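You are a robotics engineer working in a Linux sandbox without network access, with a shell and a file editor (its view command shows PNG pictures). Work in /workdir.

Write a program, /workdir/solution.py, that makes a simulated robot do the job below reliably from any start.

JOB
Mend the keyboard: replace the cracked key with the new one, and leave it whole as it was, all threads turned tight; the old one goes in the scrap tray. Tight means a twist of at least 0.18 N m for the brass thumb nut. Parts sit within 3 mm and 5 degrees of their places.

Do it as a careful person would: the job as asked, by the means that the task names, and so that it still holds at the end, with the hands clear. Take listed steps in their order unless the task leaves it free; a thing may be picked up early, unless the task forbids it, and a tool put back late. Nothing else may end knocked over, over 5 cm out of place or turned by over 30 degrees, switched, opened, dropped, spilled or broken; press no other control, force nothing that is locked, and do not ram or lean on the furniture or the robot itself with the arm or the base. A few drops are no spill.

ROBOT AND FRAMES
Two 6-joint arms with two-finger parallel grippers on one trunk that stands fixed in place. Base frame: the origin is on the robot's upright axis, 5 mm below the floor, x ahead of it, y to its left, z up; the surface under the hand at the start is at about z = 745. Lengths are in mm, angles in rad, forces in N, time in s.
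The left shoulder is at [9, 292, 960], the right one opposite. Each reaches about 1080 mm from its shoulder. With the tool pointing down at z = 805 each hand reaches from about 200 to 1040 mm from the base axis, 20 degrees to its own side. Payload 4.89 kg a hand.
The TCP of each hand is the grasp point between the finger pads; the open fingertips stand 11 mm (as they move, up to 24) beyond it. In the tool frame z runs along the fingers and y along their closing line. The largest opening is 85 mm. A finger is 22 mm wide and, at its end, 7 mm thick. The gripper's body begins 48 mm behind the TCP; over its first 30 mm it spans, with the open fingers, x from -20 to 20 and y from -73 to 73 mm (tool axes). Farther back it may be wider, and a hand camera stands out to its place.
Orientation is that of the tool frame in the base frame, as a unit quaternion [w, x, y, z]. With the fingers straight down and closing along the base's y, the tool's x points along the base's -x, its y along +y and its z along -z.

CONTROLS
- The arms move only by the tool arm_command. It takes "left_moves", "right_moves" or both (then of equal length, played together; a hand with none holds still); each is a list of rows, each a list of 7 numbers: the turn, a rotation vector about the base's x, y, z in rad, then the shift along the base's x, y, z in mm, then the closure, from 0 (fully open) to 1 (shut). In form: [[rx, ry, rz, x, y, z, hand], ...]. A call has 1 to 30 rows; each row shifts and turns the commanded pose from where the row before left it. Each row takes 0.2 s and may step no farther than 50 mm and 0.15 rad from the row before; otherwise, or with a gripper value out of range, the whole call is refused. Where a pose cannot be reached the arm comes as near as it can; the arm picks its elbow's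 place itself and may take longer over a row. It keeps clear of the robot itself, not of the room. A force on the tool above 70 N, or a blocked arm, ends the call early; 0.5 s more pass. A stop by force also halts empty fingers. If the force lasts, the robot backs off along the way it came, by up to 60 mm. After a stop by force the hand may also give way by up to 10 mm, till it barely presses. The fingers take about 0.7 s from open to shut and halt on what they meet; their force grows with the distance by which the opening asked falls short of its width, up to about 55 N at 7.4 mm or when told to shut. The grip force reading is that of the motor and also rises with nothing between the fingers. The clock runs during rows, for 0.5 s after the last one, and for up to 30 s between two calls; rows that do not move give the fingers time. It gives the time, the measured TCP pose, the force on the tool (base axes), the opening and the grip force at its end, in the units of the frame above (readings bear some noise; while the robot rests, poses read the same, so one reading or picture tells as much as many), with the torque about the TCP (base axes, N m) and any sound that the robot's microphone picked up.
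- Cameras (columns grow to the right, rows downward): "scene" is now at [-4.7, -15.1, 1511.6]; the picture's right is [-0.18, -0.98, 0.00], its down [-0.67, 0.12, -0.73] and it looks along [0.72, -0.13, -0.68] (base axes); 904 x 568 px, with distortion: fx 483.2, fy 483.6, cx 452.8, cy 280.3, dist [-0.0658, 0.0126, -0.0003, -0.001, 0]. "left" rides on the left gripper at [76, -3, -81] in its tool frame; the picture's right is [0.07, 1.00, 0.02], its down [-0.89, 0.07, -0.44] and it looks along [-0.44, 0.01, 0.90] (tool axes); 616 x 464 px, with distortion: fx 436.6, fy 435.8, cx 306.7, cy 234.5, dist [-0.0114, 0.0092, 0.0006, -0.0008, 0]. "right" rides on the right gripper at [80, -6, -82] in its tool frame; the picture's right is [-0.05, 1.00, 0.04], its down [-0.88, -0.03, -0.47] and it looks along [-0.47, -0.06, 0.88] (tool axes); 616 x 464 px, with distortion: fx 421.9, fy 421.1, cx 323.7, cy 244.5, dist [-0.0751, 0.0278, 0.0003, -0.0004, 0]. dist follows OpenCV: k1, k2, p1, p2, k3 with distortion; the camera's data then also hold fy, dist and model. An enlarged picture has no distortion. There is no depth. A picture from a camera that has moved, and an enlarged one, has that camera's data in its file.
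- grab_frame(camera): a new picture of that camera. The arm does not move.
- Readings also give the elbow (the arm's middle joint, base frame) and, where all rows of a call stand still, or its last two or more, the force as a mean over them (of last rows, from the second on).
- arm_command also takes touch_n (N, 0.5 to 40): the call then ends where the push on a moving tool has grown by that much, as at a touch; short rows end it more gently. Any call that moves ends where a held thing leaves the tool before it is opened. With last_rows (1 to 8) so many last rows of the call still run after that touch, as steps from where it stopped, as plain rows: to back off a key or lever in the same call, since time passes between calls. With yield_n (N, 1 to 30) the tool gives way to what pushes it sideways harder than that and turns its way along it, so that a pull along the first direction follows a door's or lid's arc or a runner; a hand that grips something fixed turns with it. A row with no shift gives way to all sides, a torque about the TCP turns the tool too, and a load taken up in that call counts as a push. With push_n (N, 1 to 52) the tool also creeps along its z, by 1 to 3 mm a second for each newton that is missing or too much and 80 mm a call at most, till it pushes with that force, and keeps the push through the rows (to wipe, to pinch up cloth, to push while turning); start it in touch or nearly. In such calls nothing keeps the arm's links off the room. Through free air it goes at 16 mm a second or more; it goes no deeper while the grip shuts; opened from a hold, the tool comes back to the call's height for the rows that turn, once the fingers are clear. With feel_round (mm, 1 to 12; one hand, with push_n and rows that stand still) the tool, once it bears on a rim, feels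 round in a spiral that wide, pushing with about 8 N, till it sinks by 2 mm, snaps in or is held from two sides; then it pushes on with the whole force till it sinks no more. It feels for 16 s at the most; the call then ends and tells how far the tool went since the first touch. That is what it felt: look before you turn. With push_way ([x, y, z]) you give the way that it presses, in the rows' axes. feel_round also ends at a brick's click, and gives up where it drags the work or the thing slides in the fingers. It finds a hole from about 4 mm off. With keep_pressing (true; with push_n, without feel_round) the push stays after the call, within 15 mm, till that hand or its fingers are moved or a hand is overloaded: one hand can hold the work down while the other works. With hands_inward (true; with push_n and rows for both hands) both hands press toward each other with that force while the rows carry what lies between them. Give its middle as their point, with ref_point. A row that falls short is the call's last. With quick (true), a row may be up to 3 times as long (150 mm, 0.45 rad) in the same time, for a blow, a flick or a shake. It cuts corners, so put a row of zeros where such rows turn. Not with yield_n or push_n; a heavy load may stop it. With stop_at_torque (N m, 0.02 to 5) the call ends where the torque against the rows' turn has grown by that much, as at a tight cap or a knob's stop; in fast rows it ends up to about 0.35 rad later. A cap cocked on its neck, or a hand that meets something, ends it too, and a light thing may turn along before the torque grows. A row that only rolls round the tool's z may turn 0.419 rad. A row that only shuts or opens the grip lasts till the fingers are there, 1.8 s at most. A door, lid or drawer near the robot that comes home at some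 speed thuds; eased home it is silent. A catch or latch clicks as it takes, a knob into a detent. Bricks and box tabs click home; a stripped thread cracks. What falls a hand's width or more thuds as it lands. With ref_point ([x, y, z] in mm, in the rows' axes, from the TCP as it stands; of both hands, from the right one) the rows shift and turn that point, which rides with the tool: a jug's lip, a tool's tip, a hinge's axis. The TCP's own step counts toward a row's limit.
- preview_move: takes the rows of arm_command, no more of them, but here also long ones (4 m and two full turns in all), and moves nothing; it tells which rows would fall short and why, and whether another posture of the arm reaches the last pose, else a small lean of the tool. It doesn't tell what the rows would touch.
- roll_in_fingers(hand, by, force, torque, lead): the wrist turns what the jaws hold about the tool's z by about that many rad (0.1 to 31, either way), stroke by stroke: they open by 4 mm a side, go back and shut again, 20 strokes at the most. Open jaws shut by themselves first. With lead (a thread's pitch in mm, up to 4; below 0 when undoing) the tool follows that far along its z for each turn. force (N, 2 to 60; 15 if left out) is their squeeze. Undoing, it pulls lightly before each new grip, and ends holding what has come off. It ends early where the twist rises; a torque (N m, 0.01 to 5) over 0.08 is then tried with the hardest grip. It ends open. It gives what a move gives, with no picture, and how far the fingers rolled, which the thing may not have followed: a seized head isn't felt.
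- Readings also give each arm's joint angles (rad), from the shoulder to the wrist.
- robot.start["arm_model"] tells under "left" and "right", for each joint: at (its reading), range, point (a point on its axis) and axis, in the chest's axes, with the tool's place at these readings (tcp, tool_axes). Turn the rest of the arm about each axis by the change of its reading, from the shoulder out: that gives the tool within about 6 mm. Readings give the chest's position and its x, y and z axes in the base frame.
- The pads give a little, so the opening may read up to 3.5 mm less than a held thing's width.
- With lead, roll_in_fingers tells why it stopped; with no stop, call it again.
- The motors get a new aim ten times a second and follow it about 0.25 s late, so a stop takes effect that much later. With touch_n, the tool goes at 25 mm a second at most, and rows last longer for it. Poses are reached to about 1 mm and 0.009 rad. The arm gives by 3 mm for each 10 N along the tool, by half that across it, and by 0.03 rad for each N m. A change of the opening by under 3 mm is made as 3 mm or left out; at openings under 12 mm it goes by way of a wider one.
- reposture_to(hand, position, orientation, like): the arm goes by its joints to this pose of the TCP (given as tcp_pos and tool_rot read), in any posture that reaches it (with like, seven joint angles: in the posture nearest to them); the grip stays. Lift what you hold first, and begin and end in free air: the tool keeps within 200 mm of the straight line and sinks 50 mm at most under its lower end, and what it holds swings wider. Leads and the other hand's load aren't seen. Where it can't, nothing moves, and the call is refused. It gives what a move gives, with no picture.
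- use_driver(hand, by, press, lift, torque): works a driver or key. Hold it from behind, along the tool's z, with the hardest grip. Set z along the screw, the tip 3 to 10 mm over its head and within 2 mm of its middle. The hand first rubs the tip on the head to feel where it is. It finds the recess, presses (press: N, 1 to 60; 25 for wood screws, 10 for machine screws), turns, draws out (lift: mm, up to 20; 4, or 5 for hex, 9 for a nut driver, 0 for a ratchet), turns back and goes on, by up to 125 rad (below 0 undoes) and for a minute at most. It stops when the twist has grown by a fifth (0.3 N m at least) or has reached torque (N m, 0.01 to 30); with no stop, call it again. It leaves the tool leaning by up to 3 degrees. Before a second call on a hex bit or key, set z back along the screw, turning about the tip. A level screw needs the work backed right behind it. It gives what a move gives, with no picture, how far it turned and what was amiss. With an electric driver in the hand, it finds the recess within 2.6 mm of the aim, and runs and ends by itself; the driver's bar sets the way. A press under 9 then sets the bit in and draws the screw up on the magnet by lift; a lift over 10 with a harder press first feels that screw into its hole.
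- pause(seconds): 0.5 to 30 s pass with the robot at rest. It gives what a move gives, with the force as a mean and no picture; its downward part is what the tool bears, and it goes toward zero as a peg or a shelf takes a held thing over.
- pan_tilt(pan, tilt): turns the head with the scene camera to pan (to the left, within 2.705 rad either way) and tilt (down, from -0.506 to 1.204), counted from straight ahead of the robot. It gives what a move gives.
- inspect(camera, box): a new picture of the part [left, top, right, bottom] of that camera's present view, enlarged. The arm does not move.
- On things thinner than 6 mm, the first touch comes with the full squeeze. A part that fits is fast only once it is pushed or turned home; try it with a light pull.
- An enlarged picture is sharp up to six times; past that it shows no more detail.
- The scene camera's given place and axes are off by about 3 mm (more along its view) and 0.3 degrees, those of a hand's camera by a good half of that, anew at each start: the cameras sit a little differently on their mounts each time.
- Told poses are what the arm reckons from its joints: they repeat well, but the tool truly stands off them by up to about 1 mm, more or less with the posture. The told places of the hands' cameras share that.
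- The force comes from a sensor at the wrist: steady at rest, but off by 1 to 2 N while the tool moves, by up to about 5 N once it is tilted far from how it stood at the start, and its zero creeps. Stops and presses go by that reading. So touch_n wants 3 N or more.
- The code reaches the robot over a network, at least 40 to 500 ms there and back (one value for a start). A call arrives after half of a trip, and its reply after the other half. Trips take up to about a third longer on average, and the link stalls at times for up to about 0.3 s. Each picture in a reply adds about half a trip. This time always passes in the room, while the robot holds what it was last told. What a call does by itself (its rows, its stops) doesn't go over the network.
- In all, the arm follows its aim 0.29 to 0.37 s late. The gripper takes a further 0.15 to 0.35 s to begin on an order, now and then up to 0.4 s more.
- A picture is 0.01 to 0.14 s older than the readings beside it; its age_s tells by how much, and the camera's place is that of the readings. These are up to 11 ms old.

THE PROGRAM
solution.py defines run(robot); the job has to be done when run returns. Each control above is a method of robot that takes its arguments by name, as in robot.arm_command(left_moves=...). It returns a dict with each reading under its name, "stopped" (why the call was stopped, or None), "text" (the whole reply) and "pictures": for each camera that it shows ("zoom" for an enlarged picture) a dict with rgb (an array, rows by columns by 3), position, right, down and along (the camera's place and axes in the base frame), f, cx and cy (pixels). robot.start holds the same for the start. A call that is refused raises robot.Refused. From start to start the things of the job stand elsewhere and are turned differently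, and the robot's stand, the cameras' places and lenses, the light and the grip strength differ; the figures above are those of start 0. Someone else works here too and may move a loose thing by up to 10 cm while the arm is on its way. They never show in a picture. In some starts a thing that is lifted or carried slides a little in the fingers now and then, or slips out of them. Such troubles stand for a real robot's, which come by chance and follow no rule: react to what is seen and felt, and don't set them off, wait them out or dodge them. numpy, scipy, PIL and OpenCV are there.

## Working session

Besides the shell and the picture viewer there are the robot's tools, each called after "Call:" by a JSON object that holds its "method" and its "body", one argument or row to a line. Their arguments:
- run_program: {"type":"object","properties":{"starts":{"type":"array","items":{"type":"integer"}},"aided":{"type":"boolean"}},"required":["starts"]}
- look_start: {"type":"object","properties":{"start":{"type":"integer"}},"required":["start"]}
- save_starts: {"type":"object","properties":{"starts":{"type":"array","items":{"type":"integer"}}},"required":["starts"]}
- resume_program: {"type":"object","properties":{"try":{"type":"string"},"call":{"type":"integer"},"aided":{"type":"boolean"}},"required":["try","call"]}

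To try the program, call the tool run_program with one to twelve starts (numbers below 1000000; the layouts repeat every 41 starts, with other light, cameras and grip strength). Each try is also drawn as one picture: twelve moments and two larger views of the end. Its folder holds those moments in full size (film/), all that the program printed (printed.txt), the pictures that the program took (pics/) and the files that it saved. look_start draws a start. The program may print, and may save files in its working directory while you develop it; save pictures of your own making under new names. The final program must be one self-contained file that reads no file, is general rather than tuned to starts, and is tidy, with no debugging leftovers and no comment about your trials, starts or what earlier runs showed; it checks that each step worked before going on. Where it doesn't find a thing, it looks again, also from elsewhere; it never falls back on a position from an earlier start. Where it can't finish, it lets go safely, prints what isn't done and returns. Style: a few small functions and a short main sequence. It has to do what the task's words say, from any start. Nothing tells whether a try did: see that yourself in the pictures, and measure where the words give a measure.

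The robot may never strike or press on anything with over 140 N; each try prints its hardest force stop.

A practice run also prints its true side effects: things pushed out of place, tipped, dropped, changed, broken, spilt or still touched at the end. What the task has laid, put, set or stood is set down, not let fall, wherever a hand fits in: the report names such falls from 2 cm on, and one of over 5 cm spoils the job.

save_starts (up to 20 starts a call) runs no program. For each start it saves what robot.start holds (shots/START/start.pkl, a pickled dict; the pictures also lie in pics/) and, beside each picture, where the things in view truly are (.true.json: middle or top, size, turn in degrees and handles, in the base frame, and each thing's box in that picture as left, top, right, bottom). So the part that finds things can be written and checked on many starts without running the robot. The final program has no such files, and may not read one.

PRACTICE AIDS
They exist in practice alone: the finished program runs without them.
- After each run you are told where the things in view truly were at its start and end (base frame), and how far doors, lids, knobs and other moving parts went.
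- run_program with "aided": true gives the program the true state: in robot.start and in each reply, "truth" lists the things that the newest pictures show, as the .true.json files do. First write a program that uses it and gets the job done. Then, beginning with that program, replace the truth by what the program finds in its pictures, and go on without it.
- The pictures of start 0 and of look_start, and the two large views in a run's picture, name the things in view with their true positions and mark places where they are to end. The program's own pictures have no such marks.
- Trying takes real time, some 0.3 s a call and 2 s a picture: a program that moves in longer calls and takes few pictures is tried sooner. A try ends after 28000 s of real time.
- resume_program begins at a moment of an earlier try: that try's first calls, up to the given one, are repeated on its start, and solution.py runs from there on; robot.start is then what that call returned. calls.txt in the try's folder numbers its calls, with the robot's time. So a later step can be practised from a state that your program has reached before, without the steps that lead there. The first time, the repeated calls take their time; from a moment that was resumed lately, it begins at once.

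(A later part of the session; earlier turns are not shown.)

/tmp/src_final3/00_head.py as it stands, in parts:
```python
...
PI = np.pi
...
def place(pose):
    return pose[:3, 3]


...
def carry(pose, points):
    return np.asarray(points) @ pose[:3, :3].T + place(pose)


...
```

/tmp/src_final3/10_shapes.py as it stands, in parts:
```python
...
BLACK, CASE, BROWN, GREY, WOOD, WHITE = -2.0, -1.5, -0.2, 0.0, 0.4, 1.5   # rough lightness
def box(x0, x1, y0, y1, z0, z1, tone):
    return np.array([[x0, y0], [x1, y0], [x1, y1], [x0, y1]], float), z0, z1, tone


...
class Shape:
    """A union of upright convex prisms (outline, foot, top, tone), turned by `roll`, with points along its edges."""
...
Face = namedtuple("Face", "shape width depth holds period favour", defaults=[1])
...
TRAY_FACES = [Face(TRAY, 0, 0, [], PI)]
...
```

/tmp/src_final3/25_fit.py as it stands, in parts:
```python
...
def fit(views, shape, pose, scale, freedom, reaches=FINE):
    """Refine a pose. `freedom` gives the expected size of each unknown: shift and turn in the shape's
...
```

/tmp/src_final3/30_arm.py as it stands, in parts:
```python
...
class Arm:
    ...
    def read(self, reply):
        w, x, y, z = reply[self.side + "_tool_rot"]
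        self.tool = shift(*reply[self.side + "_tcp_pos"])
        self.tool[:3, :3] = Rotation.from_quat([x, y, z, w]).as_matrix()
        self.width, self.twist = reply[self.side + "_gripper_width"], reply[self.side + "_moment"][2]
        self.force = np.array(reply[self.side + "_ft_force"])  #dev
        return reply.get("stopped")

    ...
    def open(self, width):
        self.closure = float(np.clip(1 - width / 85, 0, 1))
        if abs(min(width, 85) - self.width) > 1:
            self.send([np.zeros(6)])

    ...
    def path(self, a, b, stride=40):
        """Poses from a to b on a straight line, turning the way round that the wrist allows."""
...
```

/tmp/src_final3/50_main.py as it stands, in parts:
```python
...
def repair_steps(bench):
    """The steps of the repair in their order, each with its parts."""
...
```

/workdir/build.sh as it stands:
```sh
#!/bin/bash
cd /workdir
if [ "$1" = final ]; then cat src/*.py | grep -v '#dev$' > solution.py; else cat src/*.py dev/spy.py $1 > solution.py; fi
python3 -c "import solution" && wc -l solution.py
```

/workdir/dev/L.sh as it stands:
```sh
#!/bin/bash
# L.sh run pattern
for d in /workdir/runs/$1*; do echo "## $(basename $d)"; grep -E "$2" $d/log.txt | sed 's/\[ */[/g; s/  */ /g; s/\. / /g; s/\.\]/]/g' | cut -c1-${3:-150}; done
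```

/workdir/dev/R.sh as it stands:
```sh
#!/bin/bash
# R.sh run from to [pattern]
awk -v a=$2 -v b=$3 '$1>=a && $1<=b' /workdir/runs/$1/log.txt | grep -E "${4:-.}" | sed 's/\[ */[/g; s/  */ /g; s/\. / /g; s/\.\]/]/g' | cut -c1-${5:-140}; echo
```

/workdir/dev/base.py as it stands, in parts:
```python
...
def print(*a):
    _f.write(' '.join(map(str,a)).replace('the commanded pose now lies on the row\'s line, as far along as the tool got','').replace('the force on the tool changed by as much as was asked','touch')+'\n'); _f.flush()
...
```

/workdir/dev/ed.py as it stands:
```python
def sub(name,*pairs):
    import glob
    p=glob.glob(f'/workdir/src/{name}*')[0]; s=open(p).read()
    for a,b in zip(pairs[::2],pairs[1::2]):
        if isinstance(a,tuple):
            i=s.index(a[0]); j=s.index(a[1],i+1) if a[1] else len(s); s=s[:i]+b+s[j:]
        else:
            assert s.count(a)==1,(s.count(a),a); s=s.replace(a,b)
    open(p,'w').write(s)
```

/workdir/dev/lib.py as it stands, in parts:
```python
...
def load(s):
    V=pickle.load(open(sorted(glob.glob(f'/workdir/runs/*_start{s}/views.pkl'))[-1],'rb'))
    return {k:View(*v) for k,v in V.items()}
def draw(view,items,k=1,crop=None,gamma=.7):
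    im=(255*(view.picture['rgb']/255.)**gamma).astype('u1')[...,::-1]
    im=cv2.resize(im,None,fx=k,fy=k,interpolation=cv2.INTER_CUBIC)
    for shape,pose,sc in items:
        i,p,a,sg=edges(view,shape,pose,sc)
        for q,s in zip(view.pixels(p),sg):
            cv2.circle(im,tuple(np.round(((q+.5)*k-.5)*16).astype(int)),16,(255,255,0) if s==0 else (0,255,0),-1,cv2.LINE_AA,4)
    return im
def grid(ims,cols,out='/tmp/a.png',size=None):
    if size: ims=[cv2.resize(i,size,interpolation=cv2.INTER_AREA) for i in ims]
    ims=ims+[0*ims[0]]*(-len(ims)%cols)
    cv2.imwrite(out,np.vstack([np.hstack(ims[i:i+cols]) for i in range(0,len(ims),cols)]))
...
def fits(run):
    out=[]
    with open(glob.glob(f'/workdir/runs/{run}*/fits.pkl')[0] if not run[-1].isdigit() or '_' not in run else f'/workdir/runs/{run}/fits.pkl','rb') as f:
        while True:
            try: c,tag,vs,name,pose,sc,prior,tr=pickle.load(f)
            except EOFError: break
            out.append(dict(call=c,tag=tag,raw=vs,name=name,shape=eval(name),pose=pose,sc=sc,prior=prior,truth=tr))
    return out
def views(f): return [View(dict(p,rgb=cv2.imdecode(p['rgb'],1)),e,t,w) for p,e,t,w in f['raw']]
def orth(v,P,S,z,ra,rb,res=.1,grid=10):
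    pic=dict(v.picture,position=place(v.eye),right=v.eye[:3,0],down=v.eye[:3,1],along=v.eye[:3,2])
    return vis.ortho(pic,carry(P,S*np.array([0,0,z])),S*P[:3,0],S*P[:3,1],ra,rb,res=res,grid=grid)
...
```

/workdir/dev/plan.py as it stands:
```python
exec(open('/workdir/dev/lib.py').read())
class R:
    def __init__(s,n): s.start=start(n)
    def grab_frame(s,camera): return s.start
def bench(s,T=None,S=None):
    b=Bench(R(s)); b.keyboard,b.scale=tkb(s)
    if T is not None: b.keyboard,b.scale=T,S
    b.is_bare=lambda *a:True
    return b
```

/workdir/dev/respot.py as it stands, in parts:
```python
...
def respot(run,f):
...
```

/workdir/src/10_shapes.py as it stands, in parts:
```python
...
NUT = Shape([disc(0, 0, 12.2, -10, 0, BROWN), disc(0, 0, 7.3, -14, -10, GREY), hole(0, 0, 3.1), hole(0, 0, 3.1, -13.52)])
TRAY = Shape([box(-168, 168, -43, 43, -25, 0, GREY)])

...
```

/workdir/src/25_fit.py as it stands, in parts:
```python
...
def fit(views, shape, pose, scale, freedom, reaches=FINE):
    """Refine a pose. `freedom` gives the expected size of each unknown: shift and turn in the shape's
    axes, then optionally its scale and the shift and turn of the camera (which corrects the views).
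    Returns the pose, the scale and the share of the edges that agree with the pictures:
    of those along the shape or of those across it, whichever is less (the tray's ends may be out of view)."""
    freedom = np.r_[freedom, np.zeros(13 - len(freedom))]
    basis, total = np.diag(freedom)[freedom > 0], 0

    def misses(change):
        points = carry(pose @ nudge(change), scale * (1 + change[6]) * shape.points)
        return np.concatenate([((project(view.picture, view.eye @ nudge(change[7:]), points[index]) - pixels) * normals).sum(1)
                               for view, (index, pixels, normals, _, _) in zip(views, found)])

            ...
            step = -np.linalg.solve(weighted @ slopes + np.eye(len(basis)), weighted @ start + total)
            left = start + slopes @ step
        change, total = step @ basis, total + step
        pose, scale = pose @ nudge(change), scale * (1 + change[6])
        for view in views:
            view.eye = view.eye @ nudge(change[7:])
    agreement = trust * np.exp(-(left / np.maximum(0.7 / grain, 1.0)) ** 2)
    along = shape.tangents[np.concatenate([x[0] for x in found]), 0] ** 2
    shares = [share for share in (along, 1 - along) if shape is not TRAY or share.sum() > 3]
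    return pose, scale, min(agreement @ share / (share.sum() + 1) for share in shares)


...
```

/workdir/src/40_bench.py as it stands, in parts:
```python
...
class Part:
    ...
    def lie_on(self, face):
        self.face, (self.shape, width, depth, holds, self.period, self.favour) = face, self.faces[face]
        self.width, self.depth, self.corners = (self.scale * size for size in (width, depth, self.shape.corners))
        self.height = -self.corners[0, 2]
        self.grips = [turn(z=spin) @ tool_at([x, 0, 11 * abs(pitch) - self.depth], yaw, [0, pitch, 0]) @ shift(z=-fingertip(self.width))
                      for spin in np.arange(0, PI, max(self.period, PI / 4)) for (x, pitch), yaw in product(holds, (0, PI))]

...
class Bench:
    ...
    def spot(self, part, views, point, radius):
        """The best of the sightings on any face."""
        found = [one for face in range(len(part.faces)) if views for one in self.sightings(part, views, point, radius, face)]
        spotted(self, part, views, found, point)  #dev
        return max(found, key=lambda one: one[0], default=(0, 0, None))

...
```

```bash
cd /workdir && cat > /tmp/tr2.py <<'E'
__name__='x'
exec(open('/workdir/dev/respot.py').read())
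C=[]
for d in sorted(glob.glob('/workdir/runs/0[345]*_start*/fits.pkl'))[::-1]:
    run=d.split('/')[-2]; s=int(run.split('start')[1])
    try: F=[f for f in fits(run) if f['tag']=='spot' and f['name']=='TRAY' and len(f['raw'])>1 and isinstance(f['prior'],dict)]
    except Exception as e: continue
    F=[f for f in F if 300<carry(inv(f['prior']['kb']),f['prior']['point'])[0]<380][:2]
    for f in F: f.pop('shape'); C.append((run,f))
pickle.dump(C,open('/workdir/dev/traycases.pkl','wb')); print(len(C))
ims=[]
for run,f in [c for c in C if c[0] in('050_start634','048_start517')][::2]:
    for v in views(f)[:2]:
        ims.append(orth(v,f['pose'],f['sc'],0,(120,180),(-50,50),res=.15))
print(ims[0].shape)
grid(ims,4)
E
python3 /tmp/tr2.py
```

```text
93
(667, 400, 3)
```

View /tmp/a.png

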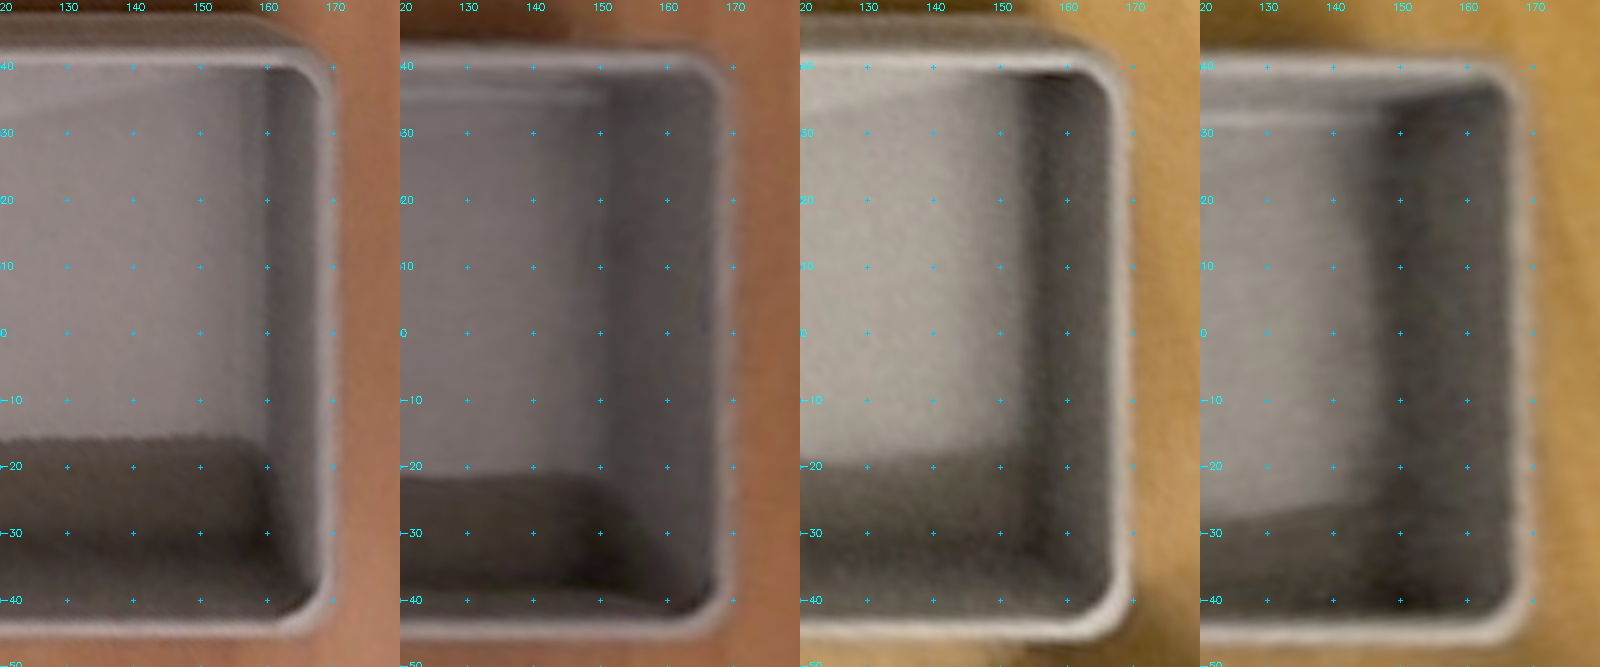

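```bash
cd /workdir && cat > /tmp/tr3.py <<'E'
import sys
_n=__name__;__name__='x'
exec(open('/workdir/dev/respot.py').read())
__name__=_n
from multiprocessing import Pool
C=pickle.load(open('/workdir/dev/traycases.pkl','rb'))
TRAY=eval(sys.argv[1]); TRAY_FACES=[Face(TRAY,0,0,[],PI)]
def spotted(*a): pass
def one(c):
    run,f=c; pr=f['prior']; b=bench(0)
    b.keyboard,b.scale=pr['kb'],f['sc']; repair_steps(b); part=b.parts[pr['index']]
    for p,(n,face,pose,known) in zip(b.parts,pr['parts']): p.lie_on(face); p.pose,p.known=pose,known
    q,_,pose=b.spot(part,views(f),pr['point'],125)
    return q,(pose[2,3]-b.keyboard[2,3])/b.scale+59.8 if q else 0
with Pool(2) as p: R=np.array(p.map(one,C))
print('q pct',np.percentile(R[:,0],[0,3,10,25,50,75]),'z',np.percentile(R[:,1],[0,10,50,90,100]))
print([(C[i][0],C[i][1]['call'],R[i].round(2).tolist()) for i in np.argsort(R[:,0])[:6]])
E
time python3 /tmp/tr3.py "TRAY"; python3 /tmp/tr3.py "Shape([box(-169.3,169.3,-44.5,44.5,-25,0,GREY),box(-166.5,166.5,-41.5,41.5,-0.5,0.02,BLACK)])"
```

```text
q pct [0.2  0.3  0.5  0.64 0.69 0.76] z [22.72 23.72 25.42 26.86 31.18]
[('044_start500', 118, [0.2, 23.35]), ('044_start500', 112, [0.22, 23.11]), ('036_start418', 115, [0.27, 23.24]), ('036_start418', 109, [0.31, 22.72]), ('036_start420', 107, [0.37, 22.76]), ('048_start68', 345, [0.38, 30.58])]
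q pct [0.44 0.5  0.54 0.61 0.68 0.71] z [23.32 24.11 25.27 26.1  26.37]
[('044_start502', 129, [0.44, 24.07]), ('045_start513', 126, [0.49, 25.89]), ('044_start68', 343, [0.5, 25.48]), ('048_start68', 345, [0.5, 24.77]), ('044_start502', 104, [0.51, 24.71]), ('048_start521', 135, [0.52, 25.19])]
real	0m37.553s
user	1m6.238s
sys	0m5.828s
```

```bash
cd /workdir && for d in "168.7,44,166,41.2" "168.7,44.5,166,41.5" "168,44,165,41" "169,44,166,41"; do IFS=, read a b c e <<< "$d"; echo $d; python3 /tmp/tr3.py "Shape([box(-$a,$a,-$b,$b,-25,0,GREY),box(-$c,$c,-$e,$e,-0.5,0.02,BLACK)])" | cut -c1-200; done
```

```text
168.7,44,166,41.2
q pct [0.47 0.52 0.54 0.6  0.65 0.69] z [23.05 24.25 25.08 25.97 26.3 ]
[('045_start513', 126, [0.47, 25.98]), ('048_start68', 345, [0.5, 24.97]), ('048_start521', 135, [0.52, 24.56]), ('039_start31', 143, [0.52, 25.59]), ('044_start68', 343, [0.52, 25.31]), ('039_start31
168.7,44.5,166,41.5
q pct [0.35 0.45 0.52 0.58 0.66 0.69] z [23.32 24.17 25.26 26.17 26.55]
[('044_start502', 104, [0.35, 24.52]), ('039_start31', 183, [0.38, 25.75]), ('044_start502', 129, [0.43, 24.34]), ('048_start68', 345, [0.45, 24.64]), ('045_start513', 126, [0.47, 25.95]), ('044_start
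168,44,165,41
q pct [0.5  0.51 0.57 0.62 0.7  0.74] z [23.2  24.27 25.21 26.02 26.28]
[('044_start68', 343, [0.5, 25.41]), ('045_start513', 126, [0.5, 25.86]), ('048_start68', 345, [0.5, 24.64]), ('044_start68', 367, [0.51, 25.46]), ('039_start31', 143, [0.53, 25.63]), ('039_start31', 
169,44,166,41
q pct [0.49 0.51 0.57 0.61 0.67 0.7 ] z [22.87 23.96 24.93 25.65 25.92]
[('039_start31', 143, [0.49, 25.47]), ('045_start513', 126, [0.49, 25.26]), ('039_start31', 183, [0.51, 25.59]), ('048_start68', 345, [0.52, 24.3]), ('044_start502', 104, [0.52, 24.33]), ('044_start68
```

```bash
cd /workdir && cat > /tmp/tr4.py <<'E'
import sys
_n=__name__;__name__='x'
exec(open('/workdir/dev/respot.py').read())
__name__=_n
from multiprocessing import Pool
import os
if not os.path.exists('/tmp/tr4.pkl'):
    A,B=[],[]
    for d in sorted(glob.glob('/workdir/runs/0[345]*_start*/fits.pkl'))[::-1]:
        run=d.split('/')[-2]
        try: F=[f for f in fits(run) if f['name']=='TRAY']
        except Exception: continue
        for f in F: f.pop('shape')
        S=[f for f in F if f['tag']=='spot' and isinstance(f['prior'],dict)]
        close=[f for f in S if len(f['raw'])>1]
        if not close: continue
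        A.append((run,[f for f in S if len(f['raw'])==1][:2],close[0]['pose']))
        B+=[(run,f) for f in F if f['tag']=='conf' and len(f['raw'])==2][:1]
    pickle.dump((A,B),open('/tmp/tr4.pkl','wb'))
A,B=pickle.load(open('/tmp/tr4.pkl','rb'))
TRAY=eval(sys.argv[1]); TRAY_FACES=[Face(TRAY,0,0,[],PI)]
def spotted(*a): pass
def one(c):
    run,fs,true=c; out=[]
    for f in fs:
        pr=f['prior']; b=bench(0)
        b.keyboard,b.scale=pr['kb'],f['sc']; repair_steps(b); part=b.parts[pr['index']]
        for p,(n,face,pose,known) in zip(b.parts,pr['parts']): p.lie_on(face); p.pose,p.known=pose,known
        q,_,pose=b.spot(part,views(f),pr['point'],200)
        out+=[q,norm(place(pose)-place(true)) if q else 999]
    return out
def two(c):
    run,f=c; vs=views(f); out=[]
    for ch in vs,vs[:1]:
        pose,_,q=fit(ch,TRAY,f['prior'],f['sc'],[3,3,.5,0,0,.02]); out+=[q,norm(place(pose)-place(f['prior']))]
    return out
with Pool(2) as p: R=np.array(p.map(one,A)); Q=np.array(p.map(two,B))
P=lambda x:np.percentile(x,[0,3,10,50,90,100])
print(len(R),'scene true',P(R[:,0]),'err',P(R[:,1]),'false',P(R[:,2]),'wrong first',(R[:,2]>R[:,0]).sum())
print(len(Q),'conf both',P(Q[:,0]),'hand',P(Q[:,2]),'moved',P(Q[:,1]))
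print([(B[i][0],B[i][1]['call'],Q[i].round(2).tolist()) for i in np.argsort(Q[:,0])[:4]])
E
python3 /tmp/tr4.py TRAY;  python3 /tmp/tr4.py "Shape([box(-168.5,168.5,-44,44,-25,0,GREY),box(-165.5,165.5,-41,41,-0.5,0.02,BLACK)])"
```

```text
59 scene true [0.32 0.39 0.49 0.6  0.72 0.83] err [  0.38   1.31   1.75   3.55   6.31 164.25] false [0.09 0.14 0.23 0.31 0.35 0.38] wrong first 0
59 conf both [0.26 0.32 0.34 0.45 0.6  0.75] hand [0.   0.   0.   0.13 0.87 0.91] moved [0.26 0.38 0.53 1.46 3.04 4.86]
[('039_start34', 134, [0.26, 0.66, 0.88, 0.49]), ('035_start300', 122, [0.32, 2.07, 0.14, 0.82]), ('044_start501', 140, [0.32, 1.19, 0.28, 1.91]), ('048_start517', 121, [0.32, 2.72, 0.12, 2.41])]
59 scene true [0.29 0.35 0.41 0.6  0.72 0.77] err [  1.49   2.23   2.82   5.09   8.95 180.25] false [0.05 0.14 0.16 0.21 0.27 0.36] wrong first 0
59 conf both [0.15 0.23 0.32 0.42 0.53 0.59] hand [0.   0.   0.   0.08 0.75 0.82] moved [0.36 1.29 1.64 2.57 3.83 4.75]
[('039_start34', 134, [0.15, 1.94, 0.78, 1.44]), ('035_start300', 122, [0.2, 3.17, 0.06, 2.61]), ('044_start501', 140, [0.24, 2.58, 0.14, 3.46]), ('031_start57', 331, [0.28, 3.22, 0.07, 2.49])]
```

```bash
cd /workdir && cat > /tmp/tr5.py <<'E'
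__name__='x'
exec(open('/workdir/dev/respot.py').read())
A,B=pickle.load(open('/tmp/tr4.pkl','rb'))
TRAY=Shape([box(-168.5,168.5,-44,44,-25,0,GREY),box(-165.5,165.5,-41,41,-0.5,0.02,BLACK)])
ims=[]
for run,f in B:
    if run in('039_start34','035_start300','044_start501'):
        vs=views(f); pose,_,q=fit(vs,TRAY,f['prior'],f['sc'],[3,3,.5,0,0,.02])
        ims+=[draw(v,[(TRAY,pose,f['sc'])]) for v in vs]
grid(ims[::2]+ims[1::2],3,size=(560,400))
E
python3 /tmp/tr5.py
```

```text
(no output)
```

View /tmp/a.png

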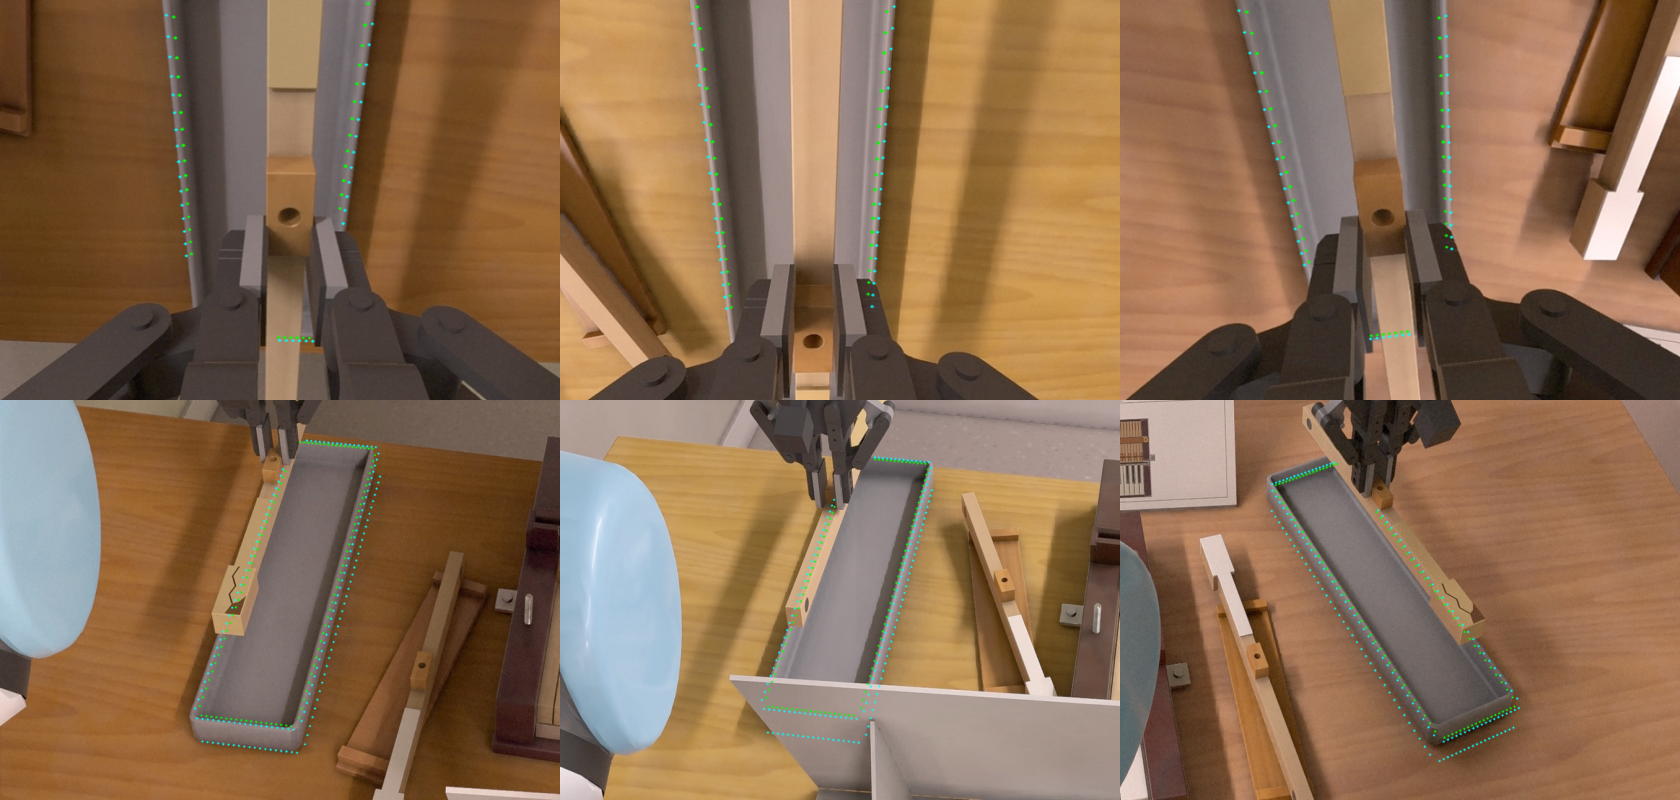

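```bash
cd /workdir && python3 - <<'E'
exec(open('dev/ed.py').read())
sub('25','''    shares = [share for share in (along, 1 - along) if shape is not TRAY or share.sum() > 3]
''','''    shares = [np.ones_like(along)] if shape is TRAY else [along, 1 - along]
''',"whichever is less (the tray's ends may be out of view).","whichever is less (of all for the tray, whose ends may be hidden).")
sub('10','TRAY = Shape([box(-168, 168, -43, 43, -25, 0, GREY)])','TRAY = Shape([box(-168.5, 168.5, -44, 44, -25, 0, GREY), box(-165.5, 165.5, -41, 41, -0.5, 0.02, BLACK)])')
E
python3 /tmp/tr3.py TRAY | cut -c1-250; python3 /tmp/tr4.py TRAY; python3 dev/respot.py $(for c in 199 205 212 219 225 251 276; do echo 050_start605:$c; done) $(for c in 123 129 136 143 150; do echo 036_start418:$c; done)
```

```text
q pct [0.52 0.57 0.61 0.69 0.72 0.75] z [22.98 24.12 25.09 25.87 26.07]
[('048_start68', 345, [0.52, 24.52]), ('044_start68', 343, [0.54, 25.19]), ('044_start68', 367, [0.56, 25.32]), ('048_start68', 369, [0.57, 24.11]), ('039_start31', 143, [0.58, 25.65]), ('039_start31', 183, [0.59, 25.74])]
59 scene true [0.39 0.47 0.54 0.67 0.78 0.84] err [ 1.49  2.23  2.82  5.09  8.85 11.43] false [0.16 0.18 0.2  0.26 0.31 0.41] wrong first 0
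59 conf both [0.27 0.34 0.39 0.49 0.6  0.71] hand [0.26 0.28 0.43 0.66 0.77 0.82] moved [0.36 1.29 1.64 2.57 3.83 4.75]
[('035_start300', 122, [0.27, 3.17, 0.48, 2.61]), ('044_start501', 140, [0.27, 2.58, 0.58, 3.46]), ('048_start68', 356, [0.36, 2.7, 0.27, 0.31]), ('035_start62', 125, [0.37, 1.31, 0.61, 2.91])]
050_start605 199 scrap tray face 0 [-310.  -13.  -41.] 3.13 | 0.19 no truth
050_start605 205 scrap tray face 0 [-309.  -12.  -39.] 3.14 | 0.23 no truth
050_start605 212 scrap tray face 0 [208.  17. -46.] -1.58 | 0.17 no truth
050_start605 219 scrap tray face 0 [123. -25. -32.] -1.57 | 0.25 no truth
050_start605 225 scrap tray face 0 [ 144. -112.  -43.] -1.63 | 0.21 no truth
050_start605 251 scrap tray face 0 [ 121. -120.  -35.] -1.57 | 0.25 no truth
050_start605 276 scrap tray face 0 [170. -82. -31.] -1.57 | 0.25 no truth
036_start418 123 nothing
036_start418 129 scrap tray face 0 [-273. -136.  -35.] 0.00 | 0.26 no truth
036_start418 136 scrap tray face 0 [137. -78. -31.] 1.57 | 0.18 no truth
036_start418 143 scrap tray face 0 [212.  40. -27.] 1.39 | 0.20 no truth
036_start418 150 scrap tray face 0 [ 139. -123.  -32.] 1.51 | 0.21 no truth
```

```bash
cd /workdir && dev/R.sh 050_start605 39 49 . 150; dev/R.sh 050_start605 644 656 . 150; dev/L.sh 04[589] "bring (name|stop).*at \[ *-?[3-9][0-9]\." | grep -B1 bring; dev/L.sh 03[679] "bring (name|stop).*at \[ *-?[3-9][0-9]\." | grep -B1 bring; cat > /tmp/v.py <<'E'
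exec(open('/workdir/dev/lib.py').read())
ims=[]
for f in fits('050_start605'):
    if f['tag']=='conf' and f['call'] in(644,652): ims+=[draw(v,[(f['shape'],f['pose'],f['sc'])]) for v in views(f)]
grid(ims,2,size=(640,460))
E
python3 /tmp/v.py
```

```text
 39 116 look [0 0 -1.4 -0 -0.6 0.8] [0.2 -0.9 0 ]
 39 116 confirm 2 name board 0.460 moved [0 0 2.4 0.5 -0.1 -0.5] ERR [0.8 -0.6 -0.7] tilt 0
 41 122 lower 0.300 [0 0.4 -0.4] 16.500
 42 124 grip name board 8.400 8.430
 44 130 travel left [772 42.5 891.1] lift 0 miss [0.7 2 -1.2 -0.1 0.2 -0.9] None
 45 134 lower 9.600 [-0.6 0.4 1.2] 8.400
 49 137 look [0 0 0.1 0.4 0 0.3] [-0.4 -0.2 -0 ]
 49 137 confirm 2 name board 0.470 moved [-43.5 4.5 -3.7 1 -0.3 -0.6] ERR [0.9 -1.5 -0.9] tilt 0
 49 137 == bring name board right lean [0 0 -0] at [-0 0 -3] to [-365.1 22.1 -15.6]

 644 2328 look [0 0 0.1 0.1 -0.1 0.5] [-0.1 -0.4 -0 ]
 644 2328 confirm 2 name board 0.450 moved [0 -0 0.9 0.8 -0.3 0.7] ERR [0.9 -1.8 -0.8] tilt 0
 647 2336 lower 0.700 [-1.3 1 0.3] 16.500
 648 2337 grip name board 8.400 8.430
 650 2343 travel left [917.2 56.9 891.5] lift 0 miss [4.7 3.3 7.4 -0.6 -0.4 -1 ] None
 652 2343 look [0 0 -1.8 0.1 -0.3 1 ] [0.1 -0.9 -0 ]
 652 2343 confirm 2 name board 0.340 moved [-1.2 -4.8 2.5 1.4 0.1 7.4] ERR [-0.2 -10 26.9] tilt 25
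 655 2348 STOP stopped in row 3 (left hand): the held thing left the tool; the commanded pose is now the measured one
 655 2348 !! TROUBLE the name board slipped out of the fingers

## 039_start31
 35 105 == bring name board left lean [-0.6 -0.1 0 ] at [53.8 0 -0.7] to [0 47.5 41.2]
 332 1601 == bring name board left lean [-0.6 -0.1 0 ] at [53.8 0 -0.7] to [0 -98.7 41.2]grep: /workdir/runs/049_start35/log.txt: No such file or directory
grep: /workdir/runs/049_start36/log.txt: No such file or directory
grep: /workdir/runs/049_start37/log.txt: No such file or directory
grep: /workdir/runs/049_start38/log.txt: No such file or directory
grep: /workdir/runs/049_start39/log.txt: No such file or directory
grep: /workdir/runs/049_start40/log.txt: No such file or directory
grep: /workdir/runs/049_start601/log.txt: No such file or directory
grep: /workdir/runs/049_start605/log.txt: No such file or directory
grep: /workdir/runs/049_start616/log.txt: No such file or directory
grep: /workdir/runs/049_start634/log.txt: No such file or directory
grep: /workdir/runs/037_start25/log.txt: No such file or directory
grep: /workdir/runs/037_start26/log.txt: No such file or directory
grep: /workdir/runs/037_start27/log.txt: No such file or directory
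grep: /workdir/runs/037_start28/log.txt: No such file or directory
grep: /workdir/runs/037_start29/log.txt: No such file or directory
grep: /workdir/runs/037_start30/log.txt: No such file or directory
grep: /workdir/runs/037_start31/log.txt: No such file or directory
grep: /workdir/runs/037_start32/log.txt: No such file or directory
grep: /workdir/runs/037_start33/log.txt: No such file or directory
grep: /workdir/runs/037_start34/log.txt: No such file or directory
```

View /tmp/a.png

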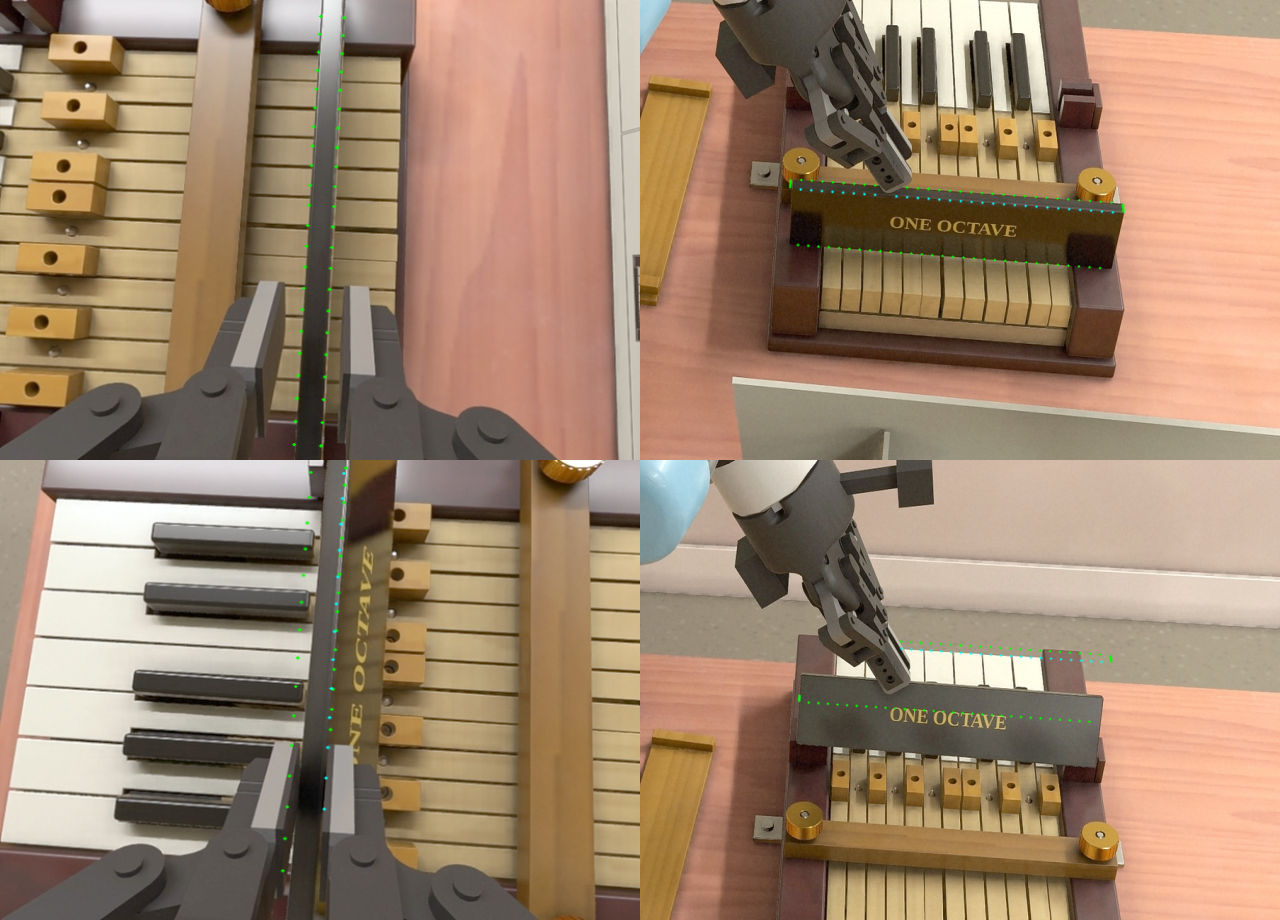

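```bash
cd /workdir && ./build.sh
```

```text
1246 solution.py
```

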